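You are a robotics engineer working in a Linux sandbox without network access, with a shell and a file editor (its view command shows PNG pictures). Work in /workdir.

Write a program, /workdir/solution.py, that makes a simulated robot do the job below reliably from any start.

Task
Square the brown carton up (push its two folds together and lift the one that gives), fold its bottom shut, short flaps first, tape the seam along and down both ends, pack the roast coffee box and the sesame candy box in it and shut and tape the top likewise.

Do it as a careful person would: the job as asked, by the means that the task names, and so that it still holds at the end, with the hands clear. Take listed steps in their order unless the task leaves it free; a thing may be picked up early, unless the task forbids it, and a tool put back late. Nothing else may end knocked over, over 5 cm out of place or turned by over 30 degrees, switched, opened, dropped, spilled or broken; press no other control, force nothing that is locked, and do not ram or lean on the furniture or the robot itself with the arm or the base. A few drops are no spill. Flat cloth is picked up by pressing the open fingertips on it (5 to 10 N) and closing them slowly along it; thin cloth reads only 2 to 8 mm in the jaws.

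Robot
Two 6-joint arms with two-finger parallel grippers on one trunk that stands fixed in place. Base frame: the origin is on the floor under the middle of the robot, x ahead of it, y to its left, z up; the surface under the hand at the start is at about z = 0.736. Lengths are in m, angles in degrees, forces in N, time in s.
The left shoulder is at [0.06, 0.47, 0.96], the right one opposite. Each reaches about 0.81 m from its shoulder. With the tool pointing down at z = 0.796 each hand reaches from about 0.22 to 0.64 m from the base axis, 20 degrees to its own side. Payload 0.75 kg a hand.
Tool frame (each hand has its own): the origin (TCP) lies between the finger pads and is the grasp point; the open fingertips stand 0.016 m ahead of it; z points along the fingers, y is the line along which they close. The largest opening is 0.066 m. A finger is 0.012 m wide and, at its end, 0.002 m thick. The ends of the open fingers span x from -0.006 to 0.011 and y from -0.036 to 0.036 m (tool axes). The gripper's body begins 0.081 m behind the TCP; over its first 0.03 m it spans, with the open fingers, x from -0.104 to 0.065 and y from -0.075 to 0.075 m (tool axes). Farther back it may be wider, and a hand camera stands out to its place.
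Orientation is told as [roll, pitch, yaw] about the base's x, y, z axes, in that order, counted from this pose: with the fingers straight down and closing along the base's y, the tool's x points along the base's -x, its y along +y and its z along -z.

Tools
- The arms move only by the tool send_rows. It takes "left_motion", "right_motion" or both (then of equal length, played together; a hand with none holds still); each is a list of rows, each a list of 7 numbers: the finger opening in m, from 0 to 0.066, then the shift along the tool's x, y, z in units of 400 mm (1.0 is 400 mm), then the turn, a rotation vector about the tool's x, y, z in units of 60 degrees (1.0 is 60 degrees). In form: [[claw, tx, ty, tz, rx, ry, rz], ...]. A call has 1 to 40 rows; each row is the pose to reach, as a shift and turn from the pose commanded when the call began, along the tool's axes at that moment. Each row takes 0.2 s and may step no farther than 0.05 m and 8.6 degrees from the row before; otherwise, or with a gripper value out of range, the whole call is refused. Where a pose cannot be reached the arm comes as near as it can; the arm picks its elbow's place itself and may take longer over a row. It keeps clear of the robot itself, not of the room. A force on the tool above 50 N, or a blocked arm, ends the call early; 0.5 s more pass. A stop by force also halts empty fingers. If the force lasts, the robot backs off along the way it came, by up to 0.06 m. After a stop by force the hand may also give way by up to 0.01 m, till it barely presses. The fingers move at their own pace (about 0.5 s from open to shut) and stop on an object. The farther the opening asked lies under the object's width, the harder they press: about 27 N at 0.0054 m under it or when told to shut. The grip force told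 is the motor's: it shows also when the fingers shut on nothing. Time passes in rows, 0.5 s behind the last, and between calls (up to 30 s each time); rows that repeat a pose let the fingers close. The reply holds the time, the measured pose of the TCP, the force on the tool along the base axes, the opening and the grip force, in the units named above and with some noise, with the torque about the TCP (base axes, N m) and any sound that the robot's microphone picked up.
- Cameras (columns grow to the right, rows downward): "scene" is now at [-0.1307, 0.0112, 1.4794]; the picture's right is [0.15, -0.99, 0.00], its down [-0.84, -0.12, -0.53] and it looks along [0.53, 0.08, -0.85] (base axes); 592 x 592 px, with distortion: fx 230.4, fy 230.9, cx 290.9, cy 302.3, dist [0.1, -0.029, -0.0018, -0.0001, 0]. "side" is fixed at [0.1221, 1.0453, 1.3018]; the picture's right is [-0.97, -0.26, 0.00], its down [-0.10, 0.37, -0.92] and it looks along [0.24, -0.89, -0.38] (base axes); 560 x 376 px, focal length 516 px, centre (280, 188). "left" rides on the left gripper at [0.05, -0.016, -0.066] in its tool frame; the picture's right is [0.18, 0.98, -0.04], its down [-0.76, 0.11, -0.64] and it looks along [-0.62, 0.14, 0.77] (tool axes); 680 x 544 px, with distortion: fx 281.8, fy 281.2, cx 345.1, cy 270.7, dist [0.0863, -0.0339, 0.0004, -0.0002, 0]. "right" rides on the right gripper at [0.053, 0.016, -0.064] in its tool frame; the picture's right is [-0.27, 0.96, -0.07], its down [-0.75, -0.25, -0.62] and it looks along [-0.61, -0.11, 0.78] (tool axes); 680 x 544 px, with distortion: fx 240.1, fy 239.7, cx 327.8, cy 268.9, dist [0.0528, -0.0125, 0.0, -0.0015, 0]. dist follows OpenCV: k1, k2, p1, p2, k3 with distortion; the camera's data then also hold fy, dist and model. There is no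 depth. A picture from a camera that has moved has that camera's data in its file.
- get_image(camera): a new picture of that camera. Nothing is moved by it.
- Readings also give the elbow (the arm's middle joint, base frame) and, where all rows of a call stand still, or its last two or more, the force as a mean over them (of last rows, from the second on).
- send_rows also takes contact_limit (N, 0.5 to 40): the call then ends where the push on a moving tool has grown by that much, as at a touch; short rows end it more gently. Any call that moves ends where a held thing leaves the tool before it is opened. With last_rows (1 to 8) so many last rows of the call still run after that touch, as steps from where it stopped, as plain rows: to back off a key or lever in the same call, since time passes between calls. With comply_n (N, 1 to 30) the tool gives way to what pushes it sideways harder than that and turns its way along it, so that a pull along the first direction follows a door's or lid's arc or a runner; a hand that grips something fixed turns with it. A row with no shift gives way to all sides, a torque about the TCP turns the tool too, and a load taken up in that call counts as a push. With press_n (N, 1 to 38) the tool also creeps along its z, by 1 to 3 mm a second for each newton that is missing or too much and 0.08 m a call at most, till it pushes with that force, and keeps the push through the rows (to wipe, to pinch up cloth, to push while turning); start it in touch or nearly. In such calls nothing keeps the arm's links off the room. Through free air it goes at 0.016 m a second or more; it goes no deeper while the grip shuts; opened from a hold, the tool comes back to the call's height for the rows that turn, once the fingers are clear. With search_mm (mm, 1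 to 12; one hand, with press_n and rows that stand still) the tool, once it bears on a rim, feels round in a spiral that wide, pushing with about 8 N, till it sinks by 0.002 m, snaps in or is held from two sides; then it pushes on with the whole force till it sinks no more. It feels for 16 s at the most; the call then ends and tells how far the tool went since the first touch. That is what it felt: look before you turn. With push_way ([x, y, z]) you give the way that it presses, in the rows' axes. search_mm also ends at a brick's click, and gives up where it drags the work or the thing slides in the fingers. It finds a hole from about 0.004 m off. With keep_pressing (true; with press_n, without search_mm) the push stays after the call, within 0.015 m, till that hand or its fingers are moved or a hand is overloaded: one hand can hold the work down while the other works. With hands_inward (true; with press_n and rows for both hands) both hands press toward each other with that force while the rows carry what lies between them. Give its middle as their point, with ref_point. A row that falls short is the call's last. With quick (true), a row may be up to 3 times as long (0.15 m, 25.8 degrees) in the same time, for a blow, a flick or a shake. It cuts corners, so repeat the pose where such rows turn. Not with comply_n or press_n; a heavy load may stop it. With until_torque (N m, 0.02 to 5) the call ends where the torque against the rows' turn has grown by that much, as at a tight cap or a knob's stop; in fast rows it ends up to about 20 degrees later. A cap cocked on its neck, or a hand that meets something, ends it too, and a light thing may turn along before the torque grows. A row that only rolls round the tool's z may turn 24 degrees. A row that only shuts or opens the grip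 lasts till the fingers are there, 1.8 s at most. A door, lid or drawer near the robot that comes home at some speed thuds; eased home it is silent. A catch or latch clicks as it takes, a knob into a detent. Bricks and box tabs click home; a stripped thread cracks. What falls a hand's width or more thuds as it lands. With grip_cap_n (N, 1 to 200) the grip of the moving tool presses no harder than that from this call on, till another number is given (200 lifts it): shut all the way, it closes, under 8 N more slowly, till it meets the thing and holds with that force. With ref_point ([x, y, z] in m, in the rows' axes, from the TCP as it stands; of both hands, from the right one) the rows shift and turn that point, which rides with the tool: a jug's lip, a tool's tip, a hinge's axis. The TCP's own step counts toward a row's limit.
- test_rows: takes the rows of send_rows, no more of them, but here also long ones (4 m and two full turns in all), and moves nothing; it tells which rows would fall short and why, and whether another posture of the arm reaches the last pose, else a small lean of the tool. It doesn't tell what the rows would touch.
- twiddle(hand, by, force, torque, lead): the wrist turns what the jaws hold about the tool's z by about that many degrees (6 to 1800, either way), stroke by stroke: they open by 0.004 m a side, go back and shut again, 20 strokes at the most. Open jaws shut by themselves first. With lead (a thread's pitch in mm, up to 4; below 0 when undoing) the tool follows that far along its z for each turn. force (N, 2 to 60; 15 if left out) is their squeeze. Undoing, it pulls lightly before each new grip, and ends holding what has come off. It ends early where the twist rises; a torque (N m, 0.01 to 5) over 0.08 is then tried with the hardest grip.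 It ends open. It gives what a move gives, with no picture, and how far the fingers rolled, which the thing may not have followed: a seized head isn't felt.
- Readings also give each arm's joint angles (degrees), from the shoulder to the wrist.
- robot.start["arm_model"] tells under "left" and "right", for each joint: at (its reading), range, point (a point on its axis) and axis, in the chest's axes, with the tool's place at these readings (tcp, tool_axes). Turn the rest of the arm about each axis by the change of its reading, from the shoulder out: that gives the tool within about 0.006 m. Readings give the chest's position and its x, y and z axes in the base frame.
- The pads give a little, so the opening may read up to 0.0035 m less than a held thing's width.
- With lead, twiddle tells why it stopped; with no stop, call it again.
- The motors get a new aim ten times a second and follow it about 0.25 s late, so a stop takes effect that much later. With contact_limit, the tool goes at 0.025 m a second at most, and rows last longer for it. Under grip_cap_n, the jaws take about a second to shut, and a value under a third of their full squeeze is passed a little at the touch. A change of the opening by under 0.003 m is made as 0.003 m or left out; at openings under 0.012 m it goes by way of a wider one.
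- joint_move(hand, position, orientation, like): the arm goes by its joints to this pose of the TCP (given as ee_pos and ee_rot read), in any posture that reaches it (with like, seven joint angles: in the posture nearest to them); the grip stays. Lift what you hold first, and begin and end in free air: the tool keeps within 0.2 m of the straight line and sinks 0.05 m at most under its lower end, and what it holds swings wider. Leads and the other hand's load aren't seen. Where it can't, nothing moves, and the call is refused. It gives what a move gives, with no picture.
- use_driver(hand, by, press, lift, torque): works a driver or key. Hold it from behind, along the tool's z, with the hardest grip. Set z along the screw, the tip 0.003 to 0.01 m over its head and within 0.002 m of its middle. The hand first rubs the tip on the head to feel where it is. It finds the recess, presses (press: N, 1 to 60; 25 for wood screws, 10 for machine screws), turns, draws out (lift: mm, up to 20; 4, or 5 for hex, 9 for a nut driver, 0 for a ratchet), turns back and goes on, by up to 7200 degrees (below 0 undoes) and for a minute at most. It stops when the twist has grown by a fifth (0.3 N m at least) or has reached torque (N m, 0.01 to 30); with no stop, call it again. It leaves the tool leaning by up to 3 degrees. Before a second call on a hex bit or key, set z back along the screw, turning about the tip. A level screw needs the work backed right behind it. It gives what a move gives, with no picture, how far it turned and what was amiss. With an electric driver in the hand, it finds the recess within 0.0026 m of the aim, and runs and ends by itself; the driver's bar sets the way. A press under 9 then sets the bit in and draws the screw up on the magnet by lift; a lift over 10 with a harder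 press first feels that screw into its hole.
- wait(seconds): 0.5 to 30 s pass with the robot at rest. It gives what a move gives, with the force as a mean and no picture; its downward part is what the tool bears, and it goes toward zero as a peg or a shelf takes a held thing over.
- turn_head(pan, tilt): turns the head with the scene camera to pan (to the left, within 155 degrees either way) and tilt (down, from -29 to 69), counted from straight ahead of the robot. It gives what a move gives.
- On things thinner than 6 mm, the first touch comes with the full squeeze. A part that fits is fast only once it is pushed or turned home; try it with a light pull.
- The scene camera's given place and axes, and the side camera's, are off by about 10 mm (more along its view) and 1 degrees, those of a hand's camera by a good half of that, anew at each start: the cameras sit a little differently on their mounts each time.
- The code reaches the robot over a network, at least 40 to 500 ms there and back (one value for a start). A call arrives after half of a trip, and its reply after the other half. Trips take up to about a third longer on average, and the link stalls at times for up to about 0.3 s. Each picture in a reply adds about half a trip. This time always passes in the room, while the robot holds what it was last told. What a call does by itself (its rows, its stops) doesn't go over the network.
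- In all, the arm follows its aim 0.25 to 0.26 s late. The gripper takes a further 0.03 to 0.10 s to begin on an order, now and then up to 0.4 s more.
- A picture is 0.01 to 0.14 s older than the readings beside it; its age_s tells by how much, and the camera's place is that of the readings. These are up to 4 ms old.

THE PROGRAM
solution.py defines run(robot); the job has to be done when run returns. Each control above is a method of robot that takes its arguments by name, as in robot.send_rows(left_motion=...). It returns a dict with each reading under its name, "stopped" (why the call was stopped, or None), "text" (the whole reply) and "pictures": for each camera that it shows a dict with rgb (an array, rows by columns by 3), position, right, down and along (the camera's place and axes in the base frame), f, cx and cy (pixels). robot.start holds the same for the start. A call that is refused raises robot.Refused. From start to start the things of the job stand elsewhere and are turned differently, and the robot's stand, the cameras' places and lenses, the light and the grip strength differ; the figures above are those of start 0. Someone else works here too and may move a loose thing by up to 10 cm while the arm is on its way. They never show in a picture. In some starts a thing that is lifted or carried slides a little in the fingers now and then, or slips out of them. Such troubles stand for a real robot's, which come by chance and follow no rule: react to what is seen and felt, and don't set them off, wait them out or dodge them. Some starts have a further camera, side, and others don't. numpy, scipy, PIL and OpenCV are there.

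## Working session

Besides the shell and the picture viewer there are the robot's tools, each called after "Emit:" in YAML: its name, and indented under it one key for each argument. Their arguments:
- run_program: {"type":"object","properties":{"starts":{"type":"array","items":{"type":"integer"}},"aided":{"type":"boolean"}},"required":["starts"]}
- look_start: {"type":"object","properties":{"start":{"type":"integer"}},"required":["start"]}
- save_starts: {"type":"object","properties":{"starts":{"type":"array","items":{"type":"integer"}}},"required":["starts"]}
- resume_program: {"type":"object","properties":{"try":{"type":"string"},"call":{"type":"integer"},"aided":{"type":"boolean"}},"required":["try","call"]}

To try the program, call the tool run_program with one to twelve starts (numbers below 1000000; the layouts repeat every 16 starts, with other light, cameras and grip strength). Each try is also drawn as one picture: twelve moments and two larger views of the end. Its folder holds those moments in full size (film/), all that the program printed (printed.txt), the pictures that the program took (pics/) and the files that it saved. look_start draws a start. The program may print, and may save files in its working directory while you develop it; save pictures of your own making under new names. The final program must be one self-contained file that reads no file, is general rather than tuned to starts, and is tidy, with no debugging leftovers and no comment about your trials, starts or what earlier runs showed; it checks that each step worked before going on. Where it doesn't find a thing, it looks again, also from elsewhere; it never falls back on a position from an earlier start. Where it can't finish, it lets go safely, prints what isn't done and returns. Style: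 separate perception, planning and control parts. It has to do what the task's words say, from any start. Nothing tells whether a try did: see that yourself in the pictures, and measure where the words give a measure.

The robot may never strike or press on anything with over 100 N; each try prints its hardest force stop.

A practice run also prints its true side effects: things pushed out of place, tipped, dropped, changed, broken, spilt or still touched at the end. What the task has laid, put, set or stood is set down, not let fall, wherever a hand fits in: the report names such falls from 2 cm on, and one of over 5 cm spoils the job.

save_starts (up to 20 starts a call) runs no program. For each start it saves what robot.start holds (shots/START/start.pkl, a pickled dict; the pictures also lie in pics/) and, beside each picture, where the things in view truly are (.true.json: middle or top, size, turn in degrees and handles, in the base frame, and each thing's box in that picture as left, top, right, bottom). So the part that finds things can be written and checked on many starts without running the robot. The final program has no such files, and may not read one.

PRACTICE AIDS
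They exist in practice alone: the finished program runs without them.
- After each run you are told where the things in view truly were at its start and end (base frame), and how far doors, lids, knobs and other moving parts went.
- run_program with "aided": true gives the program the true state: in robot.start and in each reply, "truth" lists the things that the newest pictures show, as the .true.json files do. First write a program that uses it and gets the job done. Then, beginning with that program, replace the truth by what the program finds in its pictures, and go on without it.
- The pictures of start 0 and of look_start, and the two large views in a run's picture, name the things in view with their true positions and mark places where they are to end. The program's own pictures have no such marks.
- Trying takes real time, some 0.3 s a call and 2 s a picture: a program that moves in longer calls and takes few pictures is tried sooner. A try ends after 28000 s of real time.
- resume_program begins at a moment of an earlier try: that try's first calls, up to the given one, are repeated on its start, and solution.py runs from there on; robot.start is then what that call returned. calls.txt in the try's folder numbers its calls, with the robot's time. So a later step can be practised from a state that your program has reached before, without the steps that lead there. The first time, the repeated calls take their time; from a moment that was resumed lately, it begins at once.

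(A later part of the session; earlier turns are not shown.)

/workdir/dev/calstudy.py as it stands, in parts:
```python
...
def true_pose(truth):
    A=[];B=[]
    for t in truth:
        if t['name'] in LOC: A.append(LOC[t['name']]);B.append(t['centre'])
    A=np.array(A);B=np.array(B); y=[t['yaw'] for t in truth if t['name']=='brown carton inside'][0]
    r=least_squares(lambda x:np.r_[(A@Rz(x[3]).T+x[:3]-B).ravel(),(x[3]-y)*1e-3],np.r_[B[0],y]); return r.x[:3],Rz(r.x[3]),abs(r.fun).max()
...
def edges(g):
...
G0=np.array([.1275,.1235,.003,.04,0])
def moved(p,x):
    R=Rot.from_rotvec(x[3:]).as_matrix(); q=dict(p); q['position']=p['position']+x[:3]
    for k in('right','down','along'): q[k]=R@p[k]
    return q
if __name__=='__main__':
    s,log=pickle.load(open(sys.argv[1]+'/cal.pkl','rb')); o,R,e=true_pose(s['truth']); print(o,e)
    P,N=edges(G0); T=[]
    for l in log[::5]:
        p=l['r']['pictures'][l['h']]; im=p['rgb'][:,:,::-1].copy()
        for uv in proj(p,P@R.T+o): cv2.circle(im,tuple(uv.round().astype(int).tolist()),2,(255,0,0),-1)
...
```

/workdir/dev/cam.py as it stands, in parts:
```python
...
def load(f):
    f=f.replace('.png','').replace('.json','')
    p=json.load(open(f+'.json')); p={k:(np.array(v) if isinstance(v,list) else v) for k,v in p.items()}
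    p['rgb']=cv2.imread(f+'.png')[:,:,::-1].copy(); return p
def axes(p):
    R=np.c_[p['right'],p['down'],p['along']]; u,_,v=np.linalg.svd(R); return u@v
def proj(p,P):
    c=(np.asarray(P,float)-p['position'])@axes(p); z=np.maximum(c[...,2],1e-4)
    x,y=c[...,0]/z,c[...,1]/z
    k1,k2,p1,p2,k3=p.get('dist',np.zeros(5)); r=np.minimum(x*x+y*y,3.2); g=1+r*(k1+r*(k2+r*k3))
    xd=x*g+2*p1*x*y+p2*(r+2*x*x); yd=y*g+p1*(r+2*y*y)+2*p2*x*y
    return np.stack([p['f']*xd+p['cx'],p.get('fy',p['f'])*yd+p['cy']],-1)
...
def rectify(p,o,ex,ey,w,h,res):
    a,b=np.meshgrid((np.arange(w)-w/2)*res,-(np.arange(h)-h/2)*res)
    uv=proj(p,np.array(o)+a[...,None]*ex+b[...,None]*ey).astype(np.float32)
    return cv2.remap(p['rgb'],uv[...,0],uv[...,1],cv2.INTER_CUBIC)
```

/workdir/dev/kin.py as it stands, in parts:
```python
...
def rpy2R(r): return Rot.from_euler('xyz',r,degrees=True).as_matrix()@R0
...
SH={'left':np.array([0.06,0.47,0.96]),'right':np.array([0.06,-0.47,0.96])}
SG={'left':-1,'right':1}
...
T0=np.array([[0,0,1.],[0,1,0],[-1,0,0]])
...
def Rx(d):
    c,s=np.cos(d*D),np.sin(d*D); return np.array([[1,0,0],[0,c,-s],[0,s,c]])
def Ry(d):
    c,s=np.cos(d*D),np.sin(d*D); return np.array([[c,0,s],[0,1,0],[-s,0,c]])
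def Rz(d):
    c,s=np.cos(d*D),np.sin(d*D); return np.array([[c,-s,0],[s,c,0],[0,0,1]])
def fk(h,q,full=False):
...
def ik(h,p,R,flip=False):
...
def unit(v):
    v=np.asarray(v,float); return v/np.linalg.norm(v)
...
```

View /workdir/view/a.png

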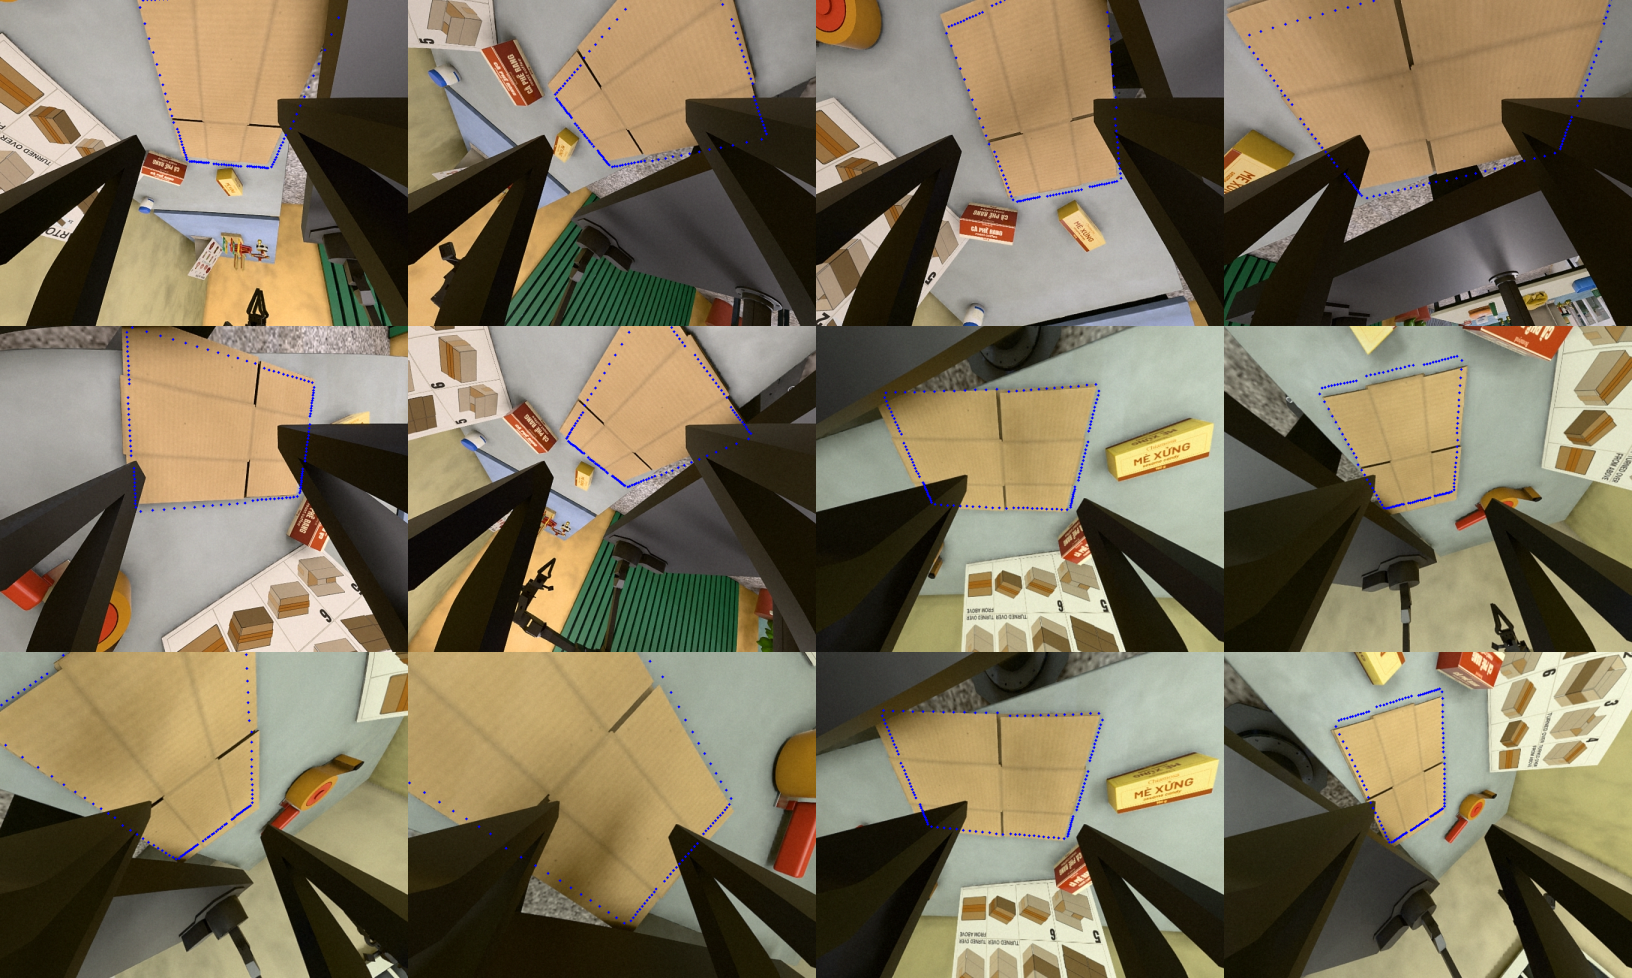

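```bash
cd /workdir; cat > dev/ba.py <<'E'
from calstudy import *
import scipy.sparse as sp, scipy.sparse.linalg as sl
d=sys.argv[1]
s,log=pickle.load(open(d+'/cal.pkl','rb')); o,Rc,e=true_pose(s['truth'])
pics=[l['r']['pictures'][l['h']] for l in log]
sift=cv2.SIFT_create(1500,contrastThreshold=0.03); F=[]
fing={h:cv2.dilate((np.median([p['rgb'].max(2) for p,l in zip(pics,log) if l['h']==h],0)<75).astype(np.uint8),np.ones((13,13))) for h in('left','right')}
for p,l in zip(pics,log):
    k,de=sift.detectAndCompute(cv2.cvtColor(p['rgb'],cv2.COLOR_RGB2GRAY),1-fing[l['h']]); uv=np.array([a.pt for a in k])-0.25
    de=np.sqrt(de/de.sum(1)[:,None]); F.append((uv,de,ray(p,uv)))
M=[]
for i in range(len(pics)):
    for j in range(i):
        S=F[i][1]@F[j][1].T; a=S.argmax(1); b=S.argmax(0); top=np.sort(S,1)[:,-2:]
        ok=(b[a]==np.arange(len(a)))&((1-top[:,1])<0.55*(1-top[:,0]))
        ii=np.nonzero(ok)[0]; jj=a[ok]
        t=unit(pics[i]['position']-pics[j]['position']); er=np.cross(F[i][2][ii],F[j][2][jj])@t
        k=abs(er)<0.15; ii,jj=ii[k],jj[k]
        if len(ii)<14: continue
        x=F[i][2][ii]@axes(pics[i]); y=F[j][2][jj]@axes(pics[j])
        E,m=cv2.findEssentialMat(x[:,:2]/x[:,2:],y[:,:2]/y[:,2:],np.eye(3),cv2.RANSAC,0.999,0.004)
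        m=m.ravel()>0
        if m.sum()>=12: M+=[(i,j,u,v) for u,v in zip(ii[m],jj[m])]
M=np.array(M); print(len(M),np.bincount(M[:,:2].ravel()))
A=np.array([F[i][2][u] for i,j,u,v in M]); B=np.array([F[j][2][v] for i,j,u,v in M]); C=np.array([p['position'] for p in pics])
n=len(pics); x=np.zeros((n,6)); g=G0.copy()
chroma=[]
for p in pics:
    f=cv2.GaussianBlur(p['rgb'].astype(np.float32),(0,0),0.7); chroma.append((f[...,0]-f[...,2]))
def epi(x):
    R=Rot.from_rotvec(x[:,3:]); a=R[M[:,0]].apply(A); b=R[M[:,1]].apply(B); t=(C+x[:,:3])[M[:,0]]-(C+x[:,:3])[M[:,1]]
    ta,tb=np.cross(t,a),np.cross(t,b); return 270*(ta*b).sum(1)/np.sqrt((ta**2).sum(1)+(tb**2).sum(1))
for it,(rng,sc) in enumerate([(0,30),(0,10),(0,3),(30,5),(25,3),(12,2),(6,1),(4,.6),(3,.5),(3,.5)]):
    P,N=edges(g); W=P@Rc.T+o; rows=[];res=[]
    r0=epi(x); J=sp.lil_matrix((0,0)); 
    Jd=np.zeros((len(M),12))
    for k in range(6):
        for side in(0,1):
            R=Rot.from_rotvec(x[:,3:]); xx=x.copy(); xx[:,k]+=1e-6; R2=Rot.from_rotvec(xx[:,3:])
            a=(R2 if side==0 else R)[M[:,0]].apply(A); b=(R2 if side else R)[M[:,1]].apply(B); t=(C+(xx if side==0 else x)[:,:3])[M[:,0]]-(C+(xx if side else x)[:,:3])[M[:,1]]
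            ta,tb=np.cross(t,a),np.cross(t,b); Jd[:,side*6+k]=(270*(ta*b).sum(1)/np.sqrt((ta**2).sum(1)+(tb**2).sum(1))-r0)/1e-6
    w=0.5/np.sqrt(1+(r0/sc)**2)
    cols=np.c_[M[:,:1]*6+np.arange(6),M[:,1:2]*6+np.arange(6)]
    J=sp.csr_matrix(((Jd*w[:,None]).ravel(),(np.repeat(np.arange(len(M)),12),cols.ravel())),shape=(len(M),n*6+5))
    H=(J.T@J).toarray(); gr=J.T@(r0*w); allr=[]
    for i,p in enumerate(pics):
        if not rng: break
        q=moved(p,x[i]); uv=proj(q,W); tg=proj(q,W+np.cross(N,Z)@Rc.T*1e-3)-uv; nn=np.c_[-tg[:,1],tg[:,0]]; nn/=np.linalg.norm(nn,axis=1)[:,None]
        nn*=np.sign(((proj(q,W+N@Rc.T*1e-3)-uv)*nn).sum(1))[:,None]
        far=((W-q['position'])*(N@Rc.T)).sum(1)>0.01
        ts=np.arange(-rng-2,rng+2.01,.25); S=uv[:,None]+ts[None,:,None]*nn[:,None]
        pr=map_coordinates(chroma[i],[S[...,1],S[...,0]],order=1,cval=np.nan); fm=map_coordinates(fing[log[i]['h']],[S[...,1],S[...,0]],order=0,cval=1)
        dg=np.nan_to_num(pr[:,:-8]-pr[:,8:])*(fm[:,4:-4]==0); k=dg.argmax(1); ok=far&(dg.max(1)>25)&(k>3)&(k<dg.shape[1]-4)
        wv=np.clip(dg-0.6*dg.max(1)[:,None],0,None)*(abs(np.arange(dg.shape[1])-k[:,None])<10)+1e-12
        tgt=uv+((wv*ts[4:-4]).sum(1)/wv.sum(1))[:,None]*nn
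        def f(v): return ((proj(moved(p,v[:6]),edges(v[6:])[0]@Rc.T+o)-tgt)*nn).sum(1)[ok]
        v=np.r_[x[i],g]; r=f(v); Ji=np.array([(f(v+1e-6*ee)-r)/1e-6 for ee in np.eye(11)]).T; w=1/np.sqrt(1+(r/sc)**2)
        ix=np.r_[i*6+np.arange(6),n*6+np.arange(5)]; Ji*=w[:,None]; H[np.ix_(ix,ix)]+=Ji.T@Ji; gr[ix]+=Ji.T@(r*w); allr+=list(r)
    pw=np.r_[np.tile([1/.02]*3+[1/.08]*3,n),[1/.0003 if it<5 else 1/0.002]*5]**2; H+=np.diag(pw); gr+=pw*np.r_[x.ravel(),g-G0]
    dx=-np.linalg.solve(H,gr); x+=dx[:-5].reshape(n,6); g+=dx[-5:]
    print(it,np.median(abs(r0)),len(allr),np.median(np.abs(allr)) if allr else 0,g)
sd=np.sqrt(np.diag(np.linalg.inv(H)))[:-5].reshape(n,6)
pickle.dump((x,sd,o,Rc),open(d+'/ba.pkl','wb'))
print((np.c_[x[:,:3]*1000,x[:,3:]/D,sd[:,:3]*1000,sd[:,3:]/D])[::5].round(1))
E
cd dev; time python3 ba.py ../runs/004_start1;  python3 ba.py ../runs/004_start13
```

```text
18586 [ 530  604  784  613  372  774  828  770  228  609  424  940  710  766  507   44  818   97  702  554  670  710  369  269    0  770  540  157  785 1198 1078
 1172   62  462 1143  995  736  774  571 1227  190  826 1225  566  319   36 1215  870  175  399 1180 1506  747  574  896 1086]
0 2.936336214341633 0 0 [0.1275 0.1235 0.003  0.04   0.    ]
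1 0.3651085217438325 0 0 [0.1275 0.1235 0.003  0.04   0.    ]
2 0.23047645515503642 0 0 [0.1275 0.1235 0.003  0.04   0.    ]
3 0.16927821304723414 3746 3.634406221472062 [0.1265 0.124  0.003  0.04   0.0005]
4 0.16739976988105432 3719 0.22626498157874436 [0.1266 0.1239 0.003  0.04   0.0005]
5 0.14848442825390873 3737 0.1958198019942772 [0.1275 0.1248 0.0016 0.04   0.0019]
6 0.13899310003906357 3741 0.18539130585402142 [0.1275 0.1248 0.0016 0.04   0.0019]
7 0.13365860993050344 3738 0.17361189719207293 [0.1275 0.1247 0.0016 0.04   0.0019]
8 0.12976663431735336 3737 0.16544641446891484 [0.1275 0.1247 0.0016 0.04   0.0019]
9 0.12761431778088164 3733 0.15982662252976004 [0.1276 0.1246 0.0016 0.04   0.0019]
[[  2.5   7.8   2.2   0.6  -0.2   1.9   1.2   1.6   1.7   0.1   0.1   0.1]
 [ -6.1   6.3   0.3   0.1   0.3   2.3   0.7   1.7   1.8   0.2   0.1   0.1]
 [  5.8   6.2  -0.6   1.    0.5   1.6   1.5   2.6   1.8   0.3   0.2   0.1]
 [-10.1   0.    1.9   0.8   1.3   1.5   1.4   2.2   1.3   0.3   0.2   0.2]
 [  9.    0.8  -3.9   0.5  -1.3   1.4   0.6   1.4   1.5   0.1   0.1   0.1]
 [ -5.    7.1   1.5   0.3   0.    2.3   0.8   2.    2.    0.2   0.1   0.1]
 [  0.8  -1.5  -5.3   1.7  -0.1   0.7   0.8   1.2   1.5   0.1   0.1   0.1]
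 [  1.5   0.5  -5.3   2.5   0.4   0.5   0.8   1.4   1.7   0.1   0.1   0.1]
 [  2.   -3.9  -5.9   2.    0.6  -0.5   1.    1.5   1.1   0.1   0.2   0.1]
 [  4.4   0.3  -1.2   1.2  -1.4   1.    0.7   1.7   1.    0.2   0.1   0.2]
 [  1.1  -1.8  -5.4   1.7  -0.    0.6   0.7   1.1   1.5   0.1   0.1   0.1]
 [  8.3   0.9  -2.9   1.2  -0.3   0.8   1.3   1.8   2.    0.1   0.1   0.1]]
31696 [1277  512 1576 1219  308 2335 1161  192 1920 1241 1077 2150  571 1825  877 1995 1118 1876 1376 1811  696 1834  847  466  168 2435 2066 1590 2052  862 1559
 1534  444  951  737 1276 1372 1052 1273  163  427  795  559  773  518  804 1207  456 1140 2000 1260 1334  951  405  629  340]
0 4.343734077064995 0 0 [0.1275 0.1235 0.003  0.04   0.    ]
1 0.4592191823807614 0 0 [0.1275 0.1235 0.003  0.04   0.    ]
2 0.3114550860788868 0 0 [0.1275 0.1235 0.003  0.04   0.    ]
3 0.24061761229656717 3477 4.036698127024464 [0.1266 0.1235 0.0029 0.04   0.0004]
4 0.2516037426851624 3513 0.29498114471077347 [0.1267 0.1235 0.0029 0.04   0.0003]
5 0.22071554430208737 3524 0.20877480606513343 [ 0.1262  0.1231  0.0036  0.04   -0.0004]
6 0.19572535347572467 3517 0.18155096062761777 [ 0.1262  0.1231  0.0036  0.04   -0.0004]
7 0.1803927468014126 3511 0.16178424073370706 [ 0.1262  0.1231  0.0035  0.04   -0.0004]
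8 0.16825998260084724 3499 0.14249804033509378 [ 0.1262  0.1231  0.0035  0.04   -0.0004]
9 0.16238076679876234 3498 0.13321506483041667 [ 0.1262  0.123   0.0035  0.04   -0.0003]
[[-1.3 -3.7  1.2  2.7 -2.4 -0.4  1.4  1.4  1.8  0.1  0.2  0.1]
 [-7.9 -3.3  1.2  2.1 -2.9 -1.8  0.9  1.   1.8  0.1  0.1  0.1]
 [-2.9 -5.4 -2.8  2.7 -2.6 -0.9  0.9  1.4  1.9  0.1  0.1  0.1]
 [-9.2 -2.5  2.6  2.4 -2.8 -1.4  0.9  0.9  1.7  0.1  0.1  0.1]
 [ 0.9 -3.6  0.2  2.9 -2.1 -0.7  0.8  1.   1.1  0.1  0.1  0.1]
 [-7.3 -4.4  0.   1.9 -3.  -1.9  0.7  1.   1.5  0.1  0.1  0.1]
 [ 8.9  7.8 -4.5  2.8  2.6 -1.   1.   1.1  1.7  0.1  0.1  0.1]
 [ 9.2  7.7 -2.1  2.9  2.1 -1.6  0.7  0.8  1.2  0.1  0.1  0.1]
 [ 8.1  5.6 -0.9  1.8  2.2 -2.4  0.7  1.   1.2  0.1  0.2  0.1]
 [ 7.9  4.1  2.1 -0.2  1.8 -3.1  0.8  1.2  1.3  0.1  0.1  0.1]
 [11.3  8.8 -3.6  3.6  1.2  0.5  0.9  1.2  1.3  0.1  0.1  0.1]
 [ 7.4  5.2 -3.5  1.2  1.8 -2.9  1.7  1.1  1.7  0.1  0.3  0.1]]
real	0m16.863s
user	0m23.992s
sys	0m0.763s
```

```bash
cd /workdir/dev; cat >> kin.py <<'E'
def joint_axes(h,q):
    f=fk(h,q,True); s=SG[h]
    A=np.array([s*Z,f['Ra'][:,1],f['Ra'][:,1],s*f['Rb'][:,0],f['Rc'][:,1],s*f['Rd'][:,0]])
    P=np.array([SH[h],SH[h],f['e'],f['w'],f['w'],f['w']]); return f,A,P
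def gravity(h,q,off=0.0):
    f,A,P=joint_axes(h,q)
    m=[(1,0.79,SH[h]+f['Ra']@[0.02,0,0.227]),(2,0.32,f['e']+f['Rb'][:,0]*0.105),(3,0.41,f['e']+f['Rb'][:,0]*0.251),(4,0.115,f['w']+f['Rd'][:,0]*0.047),(5,0.6,f['w']+f['R']@[off,0,0.11])]
    t=np.zeros(6)
    for j,mm,c in m: t[:j+1]+=(np.cross(c-P[:j+1],[0,0,-9.81*mm])*A[:j+1]).sum(1)
    return t
E
cat > fitmodel.py <<'E'
from calstudy import *
for d in sys.argv[1:]:
  s,log=pickle.load(open(d+'/cal.pkl','rb')); x,sd,o,Rc=pickle.load(open(d+'/ba.pkl','rb'))
  dat=[]
  for l,xx,ss in zip(log,x,sd):
    h=l['h']; r=l['r']; p=r['pictures'][h]; R=rpy2R(r[h+'_ee_rot']); t=np.array(r[h+'_ee_pos']); q=ik(h,t,R,r[h+'_joint angles'][5]<0)
    m=moved(p,xx); dat.append(dict(h=h,q=q,qc=l['qc'],cp=R.T@(p['position']-t),cR=R.T@axes(p),tp=m['position'],tR=axes(m),tau=gravity(h,q,-0.01),w=0.12*D/max(ss[3:].max(),0.12*D)))
  def res(v,mode):
    out=[]
    for a in dat:
        u=v[7:31] if a['h']=='right' else v[31:55]
        dq=u[:6]+(u[12:18]*a['tau'] if mode>0 else 0)+(u[18:24]*np.tanh(a['tau']/0.03) if mode>1 else 0)
        p,R=fk(a['h'],a['q']+dq); cp=p+R@(a['cp']+u[6:9]*1e-3); cR=R@Rot.from_rotvec(u[9:12]*D).as_matrix()@a['cR']
        G=Rot.from_rotvec(v[3:6]*D).as_matrix(); tp=o+v[:3]*1e-3+(1+v[6]*0.01)*G@(a['tp']-o)
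        out+=list(a['w']*(cp-tp)*1e3)+list(a['w']*Rot.from_matrix(cR@(G@a['tR']).T).as_rotvec()/D*5)
    return np.r_[out,v*0.02]
  for mode in(0,1,2):
    r=least_squares(res,np.zeros(55),args=(mode,),loss='soft_l1'); e=r.fun[:-55].reshape(-1,6)
    print(d,mode,'rms mm',e[:,:3].std().round(2),'deg',(e[:,3:].std()/5).round(3),'gauge',r.x[:7].round(2))
    for u in(r.x[7:31],r.x[31:55]): print('  off',u[:6].round(2),'cam',u[6:12].round(1),'comp',u[12:18].round(2),'back',u[18:24].round(2))
  for h in('right','left'):
    E=np.array([a['q']-a['qc'] for a in dat if a['h']==h]); T=np.array([a['tau'] for a in dat if a['h']==h]); Q=np.array([a['qc'] for a in dat if a['h']==h])
    S=np.sign(np.diff(Q,axis=0))
    for j in range(6):
        A=np.c_[np.ones(len(S)),T[1:,j],S[:,j]]; c=np.linalg.lstsq(A,E[1:,j],rcond=None)[0]; print(h,j,c.round(3),(A@c-E[1:,j]).std().round(3),end=' | ')
    print()
E
python3 fitmodel.py ../runs/004_start1 ../runs/004_start13
```

```text
Traceback (most recent call last):
  File "/workdir/dev/fitmodel.py", line 6, in <module>
    h=l['h']; r=l['r']; p=r['pictures'][h]; R=rpy2R(r[h+'_ee_rot']); t=np.array(r[h+'_ee_pos']); q=ik(h,t,R,r[h+'_joint angles'][5]<0)
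                                                    ~^^^^^^^^^^^^^
KeyError: 'right_ee_rot'
```

```bash
cd /workdir/dev; python3 - <<'E'
import pickle
s,log=pickle.load(open('../runs/004_start1/cal.pkl','rb'))
r=log[0]['r']; print(r.keys(), r['text'])
E
sed -i "s|R=rpy2R(r\[h+'_ee_rot'\]); t=np.array(r\[h+'_ee_pos'\]); q=ik(h,t,R,r\[h+'_joint angles'\]\[5\]<0)|p0=s['pictures'][h]; Rs=rpy2R(s[h+'_ee_rot']); R=axes(p)@axes(p0).T@Rs; t=p['position']-R@Rs.T@(p0['position']-s[h+'_ee_pos']); q=ik(h,t,R)|" fitmodel.py; python3 fitmodel.py ../runs/004_start1 ../runs/004_start13
```

```text
dict_keys(['stopped', 'text', 'taken', 'truth', 'pictures']) taken
../runs/004_start1 0 rms mm 0.44 deg 0.062 gauge [-0.67  0.8   1.49 -0.17 -0.62  0.32 -0.46]
  off [ 0.29 -0.41 -0.28 -0.27  0.65 -0.03] cam [-10.5  -0.7   4.4   0.1  -1.   -1.8] comp [-0. -0. -0. -0. -0.  0.] back [ 0. -0.  0. -0. -0. -0.]
  off [ 0.5  -0.37 -0.16 -2.1   1.24  1.65] cam [ 0.3 -1.9  9.4  0.4  0.3 -0.2] comp [0. 0. 0. 0. 0. 0.] back [0. 0. 0. 0. 0. 0.]
../runs/004_start1 1 rms mm 0.44 deg 0.058 gauge [-0.92  0.77  1.48 -0.18 -0.6   0.32 -0.4 ]
  off [ 0.28 -0.43  0.12 -0.2   0.7  -0.03] cam [-10.4  -0.6   4.4   0.1  -0.9  -1.8] comp [ 0.   -0.   -0.12  0.34  0.32  0.64] back [ 0.  0.  0. -0. -0.  0.]
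  off [ 0.53 -0.45 -0.44 -2.09  1.22  1.64] cam [ 0.4 -1.8  9.1  0.4  0.3 -0.3] comp [ 0.    0.01  0.09 -0.    0.04  0.18] back [0. 0. 0. 0. 0. 0.]
../runs/004_start1 2 rms mm 0.44 deg 0.057 gauge [-0.94  0.75  1.45 -0.18 -0.6   0.32 -0.4 ]
  off [ 0.28 -0.21  0.05 -0.2   0.7  -0.03] cam [-10.4  -0.6   4.4   0.1  -0.9  -1.8] comp [ 0.   -0.   -0.12  0.28  0.39 10.03] back [ 0.   -0.21  0.05  0.02 -0.02 -0.35]
  off [ 0.53 -0.22 -0.2  -2.09  1.21  1.65] cam [ 0.4 -1.9  9.1  0.4  0.3 -0.3] comp [ 0.    0.01  0.08 -0.01  0.06 -4.  ] back [-0.   -0.22 -0.2  -0.   -0.    0.16]
right 0 [ 0.048  0.    -0.209] 0.105 | right 1 [ 0.372  0.091 -0.559] 0.214 | right 2 [-0.808  0.426 -0.576] 0.197 | right 3 [ 0.011  1.165 -0.061] 0.166 | right 4 [-0.059  0.122 -0.136] 0.19 | right 5 [ 0.009  3.49  -0.405] 0.17 | 
left 0 [ 0.025  0.    -0.167] 0.119 | left 1 [ 0.201  0.129 -0.717] 0.134 | left 2 [-0.055  0.208 -0.523] 0.181 | left 3 [-0.122  0.394 -0.186] 0.13 | left 4 [-0.123  0.618 -0.118] 0.182 | left 5 [ 0.031  0.58  -0.291] 0.17 | 
../runs/004_start13 0 rms mm 0.58 deg 0.087 gauge [-1.62  8.02 -1.1  -0.13  0.15  1.52  0.35]
  off [ 0.86  0.05  0.12  0.84 -3.02 -2.2 ] cam [ 5.3 -2.9 -4.5 -0.2 -0.6  1.4] comp [ 0.  0.  0. -0.  0. -0.] back [ 0. -0. -0.  0. -0.  0.]
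  off [-1.68  0.05  0.07  0.85  3.61 -0.5 ] cam [-1.5 -0.5  1.9 -0.1 -0.3  1.2] comp [0. 0. 0. 0. 0. 0.] back [0. 0. 0. 0. 0. 0.]
../runs/004_start13 1 rms mm 0.57 deg 0.083 gauge [-1.83  7.9  -1.28 -0.15  0.19  1.52  0.36]
  off [ 0.86  0.   -0.27  0.87 -3.   -2.2 ] cam [ 5.3 -2.9 -4.6 -0.2 -0.6  1.4] comp [ 0.    0.01  0.12  0.11 -0.37  3.1 ] back [-0. -0. -0.  0. -0. -0.]
  off [-1.69  0.05  0.03  0.92  3.63 -0.49] cam [-1.6 -0.5  2.  -0.1 -0.3  1.2] comp [-0.   -0.    0.02  0.19 -0.23 -0.  ] back [0. 0. 0. 0. 0. 0.]
../runs/004_start13 2 rms mm 0.57 deg 0.081 gauge [-1.86  7.95 -1.32 -0.15  0.2   1.51  0.36]
  off [ 0.86  0.   -0.13  0.86 -3.   -2.2 ] cam [ 5.3 -2.9 -4.6 -0.2 -0.6  1.4] comp [ 0.    0.01  0.12  0.2  -0.25  4.39] back [ 0.    0.   -0.13 -0.04 -0.02 -0.05]
  off [-1.7   0.03 -0.04  0.92  3.64 -0.5 ] cam [-1.5 -0.5  2.  -0.1 -0.3  1.3] comp [-0.   -0.    0.05  0.43 -0.21 13.07] back [ 0.    0.03 -0.04 -0.07 -0.01 -0.52]
right 0 [ 0.064  0.    -0.175] 0.078 | right 1 [-0.463  0.229 -0.743] 0.119 | right 2 [ 0.68  -0.045 -0.429] 0.26 | right 3 [-0.009  0.703 -0.084] 0.117 | right 4 [ 0.026  0.158 -0.04 ] 0.191 | right 5 [ 0.118 -0.633 -0.383] 0.149 | 
left 0 [-0.021  0.    -0.249] 0.109 | left 1 [-0.251  0.197 -0.79 ] 0.155 | left 2 [-0.255  0.208 -0.433] 0.24 | left 3 [ 0.108  0.996 -0.097] 0.141 | left 4 [ 0.032  0.627 -0.102] 0.159 | left 5 [-0.103  6.632 -0.388] 0.214 | 
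```

```bash
cd /workdir/dev; cat > fitmodel2.py <<'E'
from calstudy import *
def fk2(h,q,b,dl):
    s=SG[h]; B=Rot.from_rotvec(np.r_[b[3:5],0]*D).as_matrix()
    Ra=B@Rz(s*q[0])@Ry(q[1]); e=SH[h]+b[:3]*1e-3+Ra@[0.05955,0,0.3+dl[0]*1e-3]
    Rb=Ra@Ry(q[2]-90); w=e+Rb@[L2+dl[1]*1e-3,0,0]
    R=Rb@Rx(s*q[3])@Ry(q[4])@Rx(s*q[5])@T0
    return w+R[:,2]*L3,R
for d in sys.argv[1:]:
  s,log=pickle.load(open(d+'/cal.pkl','rb')); x,sd,o,Rc=pickle.load(open(d+'/ba.pkl','rb'))
  print(d,o,np.degrees(np.arctan2(Rc[1,0],Rc[0,0])))
  for h in('right','left'):
    dat=[]
    for l,xx,ss in zip(log,x,sd):
        if l['h']!=h: continue
        p=l['r']['pictures'][h]; p0=s['pictures'][h]; Rs=rpy2R(s[h+'_ee_rot']); R=axes(p)@axes(p0).T@Rs; t=p['position']-R@Rs.T@(p0['position']-s[h+'_ee_pos']); q=ik(h,t,R)
        m=moved(p,xx); dat.append(dict(q=q,cp=R.T@(p['position']-t),cR=R.T@axes(p),tp=m['position'],tR=axes(m),tau=gravity(h,q,-0.01),w=0.12*D/max(ss[3:].max(),0.12*D)))
    for name,act in [('plain',[]),('scale',[19]),('base xyz',[12,13,14]),('base all',[12,13,14,15,16]),('links',[17,18]),('flex',[21,22,23,24]),('all',list(range(12,25)))]:
        ix=list(range(12))+act
        def res(v):
            u=np.zeros(26); u[ix]=v; out=[]
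            for a in dat:
                p,R=fk2(h,a['q']+u[:6]+u[20:26]*a['tau'],u[12:17],u[17:19]); cp=p+R@(a['cp']+u[6:9]*1e-3); cR=R@Rot.from_rotvec(u[9:12]*D).as_matrix()@a['cR']
                out+=list(a['w']*(cp-(o+(1+u[19]/100)*(a['tp']-o)))*1e3)+list(a['w']*Rot.from_matrix(cR@a['tR'].T).as_rotvec()/D*5)
            return np.r_[out,v*0.02]
        r=least_squares(res,np.zeros(len(ix)),loss='soft_l1'); e=r.fun[:-len(ix)].reshape(-1,6)
        print(' ',h,name,e[:,:3].std().round(2),(e[:,3:].std()/5).round(3),'off',r.x[:5].round(2),r.x[12:].round(2))
E
python3 fitmodel2.py ../runs/004_start1 ../runs/004_start13
```

```text
../runs/004_start1 [ 0.3551 -0.0093  0.7427] -108.60403651886227
  right plain 0.77 0.148 off [-0.2   0.03 -0.34  0.15  0.77] []
  right scale 0.77 0.147 off [-0.2   0.03 -0.34  0.15  0.77] [-0.04]
  right base xyz 0.77 0.119 off [ 0.13 -0.18 -0.18  0.16  0.68] [ 2.25 -1.54 -0.33]
  right base all 0.43 0.054 off [-0.08 -0.56 -0.39 -0.3   0.67] [-0.3  -0.19  0.7   0.04  0.85]
  right links 0.75 0.146 off [-0.19 -0.08 -0.28  0.15  0.8 ] [-0.91  0.7 ]
  right flex 0.75 0.12 off [-0.24  0.38  1.05  0.24  0.77] [-0.06 -0.43  0.53  0.08]
  right all 0.39 0.052 off [-0.08 -1.15  0.47 -0.31  0.68] [ 15.26  24.23 -10.99   0.02   0.89 -16.02 -15.76  -5.66  -0.    -0.01  -0.07  -0.09   0.1 ]
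  left plain 1.07 0.214 off [ 0.29  0.69 -1.34 -1.73  1.88] []
  left scale 1.05 0.213 off [ 0.32  0.72 -1.4  -1.74  1.91] [0.75]
  left base xyz 0.56 0.08 off [ 1.   -0.08  0.01 -1.82  1.23] [7.8  0.56 1.79]
  left base all 0.45 0.059 off [ 0.84 -0.4  -0.15 -2.01  1.28] [ 6.05 -0.08  2.35  0.23  0.5 ]
  left links 0.83 0.185 off [ 0.26  0.12 -0.33 -1.71  1.55] [3.27 1.94]
  left flex 1.11 0.188 off [ 0.27  1.23 -0.83 -1.71  1.95] [-0.07 -0.15  0.21 -0.69]
  left all 0.4 0.058 off [ 0.84 -1.15  0.58 -2.01  1.3 ] [ 21.25 -25.09  -9.95   0.29   0.54 -15.63 -15.86  -5.51   0.     0.    -0.02  -0.07  -0.08]
../runs/004_start13 [0.4388 0.001  0.7491] -82.19306001999409
  right plain 1.55 0.19 off [ 0.1  -1.95  2.81  0.93 -4.05] []
  right scale 1.46 0.188 off [ 0.27 -2.01  2.76  0.9  -4.03] [-2.3]
  right base xyz 0.44 0.072 off [-0.52 -0.22  0.16  0.88 -3.04] [-10.84   0.72  -1.02]
  right base all 0.43 0.066 off [-0.48 -0.03  0.24  0.91 -3.07] [-10.38   0.44  -1.15   0.07  -0.25]
  right links 1.08 0.136 off [ 0.25 -0.59  0.83  0.85 -3.6 ] [-4.78 -5.22]
  right flex 1.39 0.19 off [ 0.1  -2.98  2.39  0.94 -4.03] [0.15 0.12 0.17 0.11]
  right all 0.39 0.063 off [-0.48 -0.68  0.75  0.91 -3.06] [  9.89  24.64 -11.98   0.06  -0.25 -16.47 -15.64  -4.78   0.     0.01   0.02   0.02  -0.27]
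  left plain 2.1 0.323 off [-1.13  1.99 -2.91  0.73  4.71] []
  left scale 2.1 0.321 off [-1.14  1.98 -2.89  0.74  4.69] [-0.39]
  left base xyz 0.7 0.101 off [-0.15  0.21 -0.06  0.69  3.52] [12.85  2.45  3.09]
  left base all 0.65 0.097 off [-0.01  0.06 -0.12  0.9   3.56] [13.83  3.63  2.66  0.3  -0.08]
  left links 1.32 0.238 off [-1.32  0.32 -0.3   0.85  4.1 ] [6.63 3.41]
  left flex 1.94 0.324 off [-1.11  3.26 -3.07  0.63  4.75] [-0.15  0.03 -0.59 -0.56]
  left all 0.56 0.098 off [-0.03 -0.9   1.15  0.9   3.62] [ 46.68 -39.27 -16.79   0.44   0.03 -27.93 -27.64  -8.64  -0.    -0.03  -0.08  -0.15  -0.14]
```

```bash
cd /workdir
python3 - <<'E'
import sys; sys.path.insert(0,'dev')
from kin import *; from cam import *
import pickle
T=[]
for i in range(16):
    p=pickle.load(open(f'shots/{i}/start.pkl','rb'))['pictures']['scene']
    im=rectify(p,[0.5,-0.1,0.74],-Y,X,480,300,0.003)[:,:,::-1].copy()
    for x in (0.2,0.4,0.6): r=int(150-(x-0.5)/0.003); cv2.line(im,(0,r),(480,r),(255,0,0),1)
    for y in (-0.4,0,0.4): c=int(240-(y+0.1)/0.003); cv2.line(im,(c,0),(c,300),(255,0,0),1)
    cv2.putText(im,str(i),(5,20),0,0.7,(0,0,255),2); T.append(im)
    if i<4:
        xs=np.arange(0.05,0.3,0.002); uv=proj(p,np.c_[xs,xs*0-0.15,xs*0+0.833]).round().astype(int); v=p['rgb'][uv[:,1],uv[:,0]].max(1).astype(int); print(xs[np.argmax(np.diff(v))])
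cv2.imwrite('view/a.png',np.vstack([np.hstack(T[i*4:i*4+4]) for i in range(4)]))
E
```

```text
0.1840000000000001
0.1800000000000001
0.22800000000000015
0.2660000000000002
```

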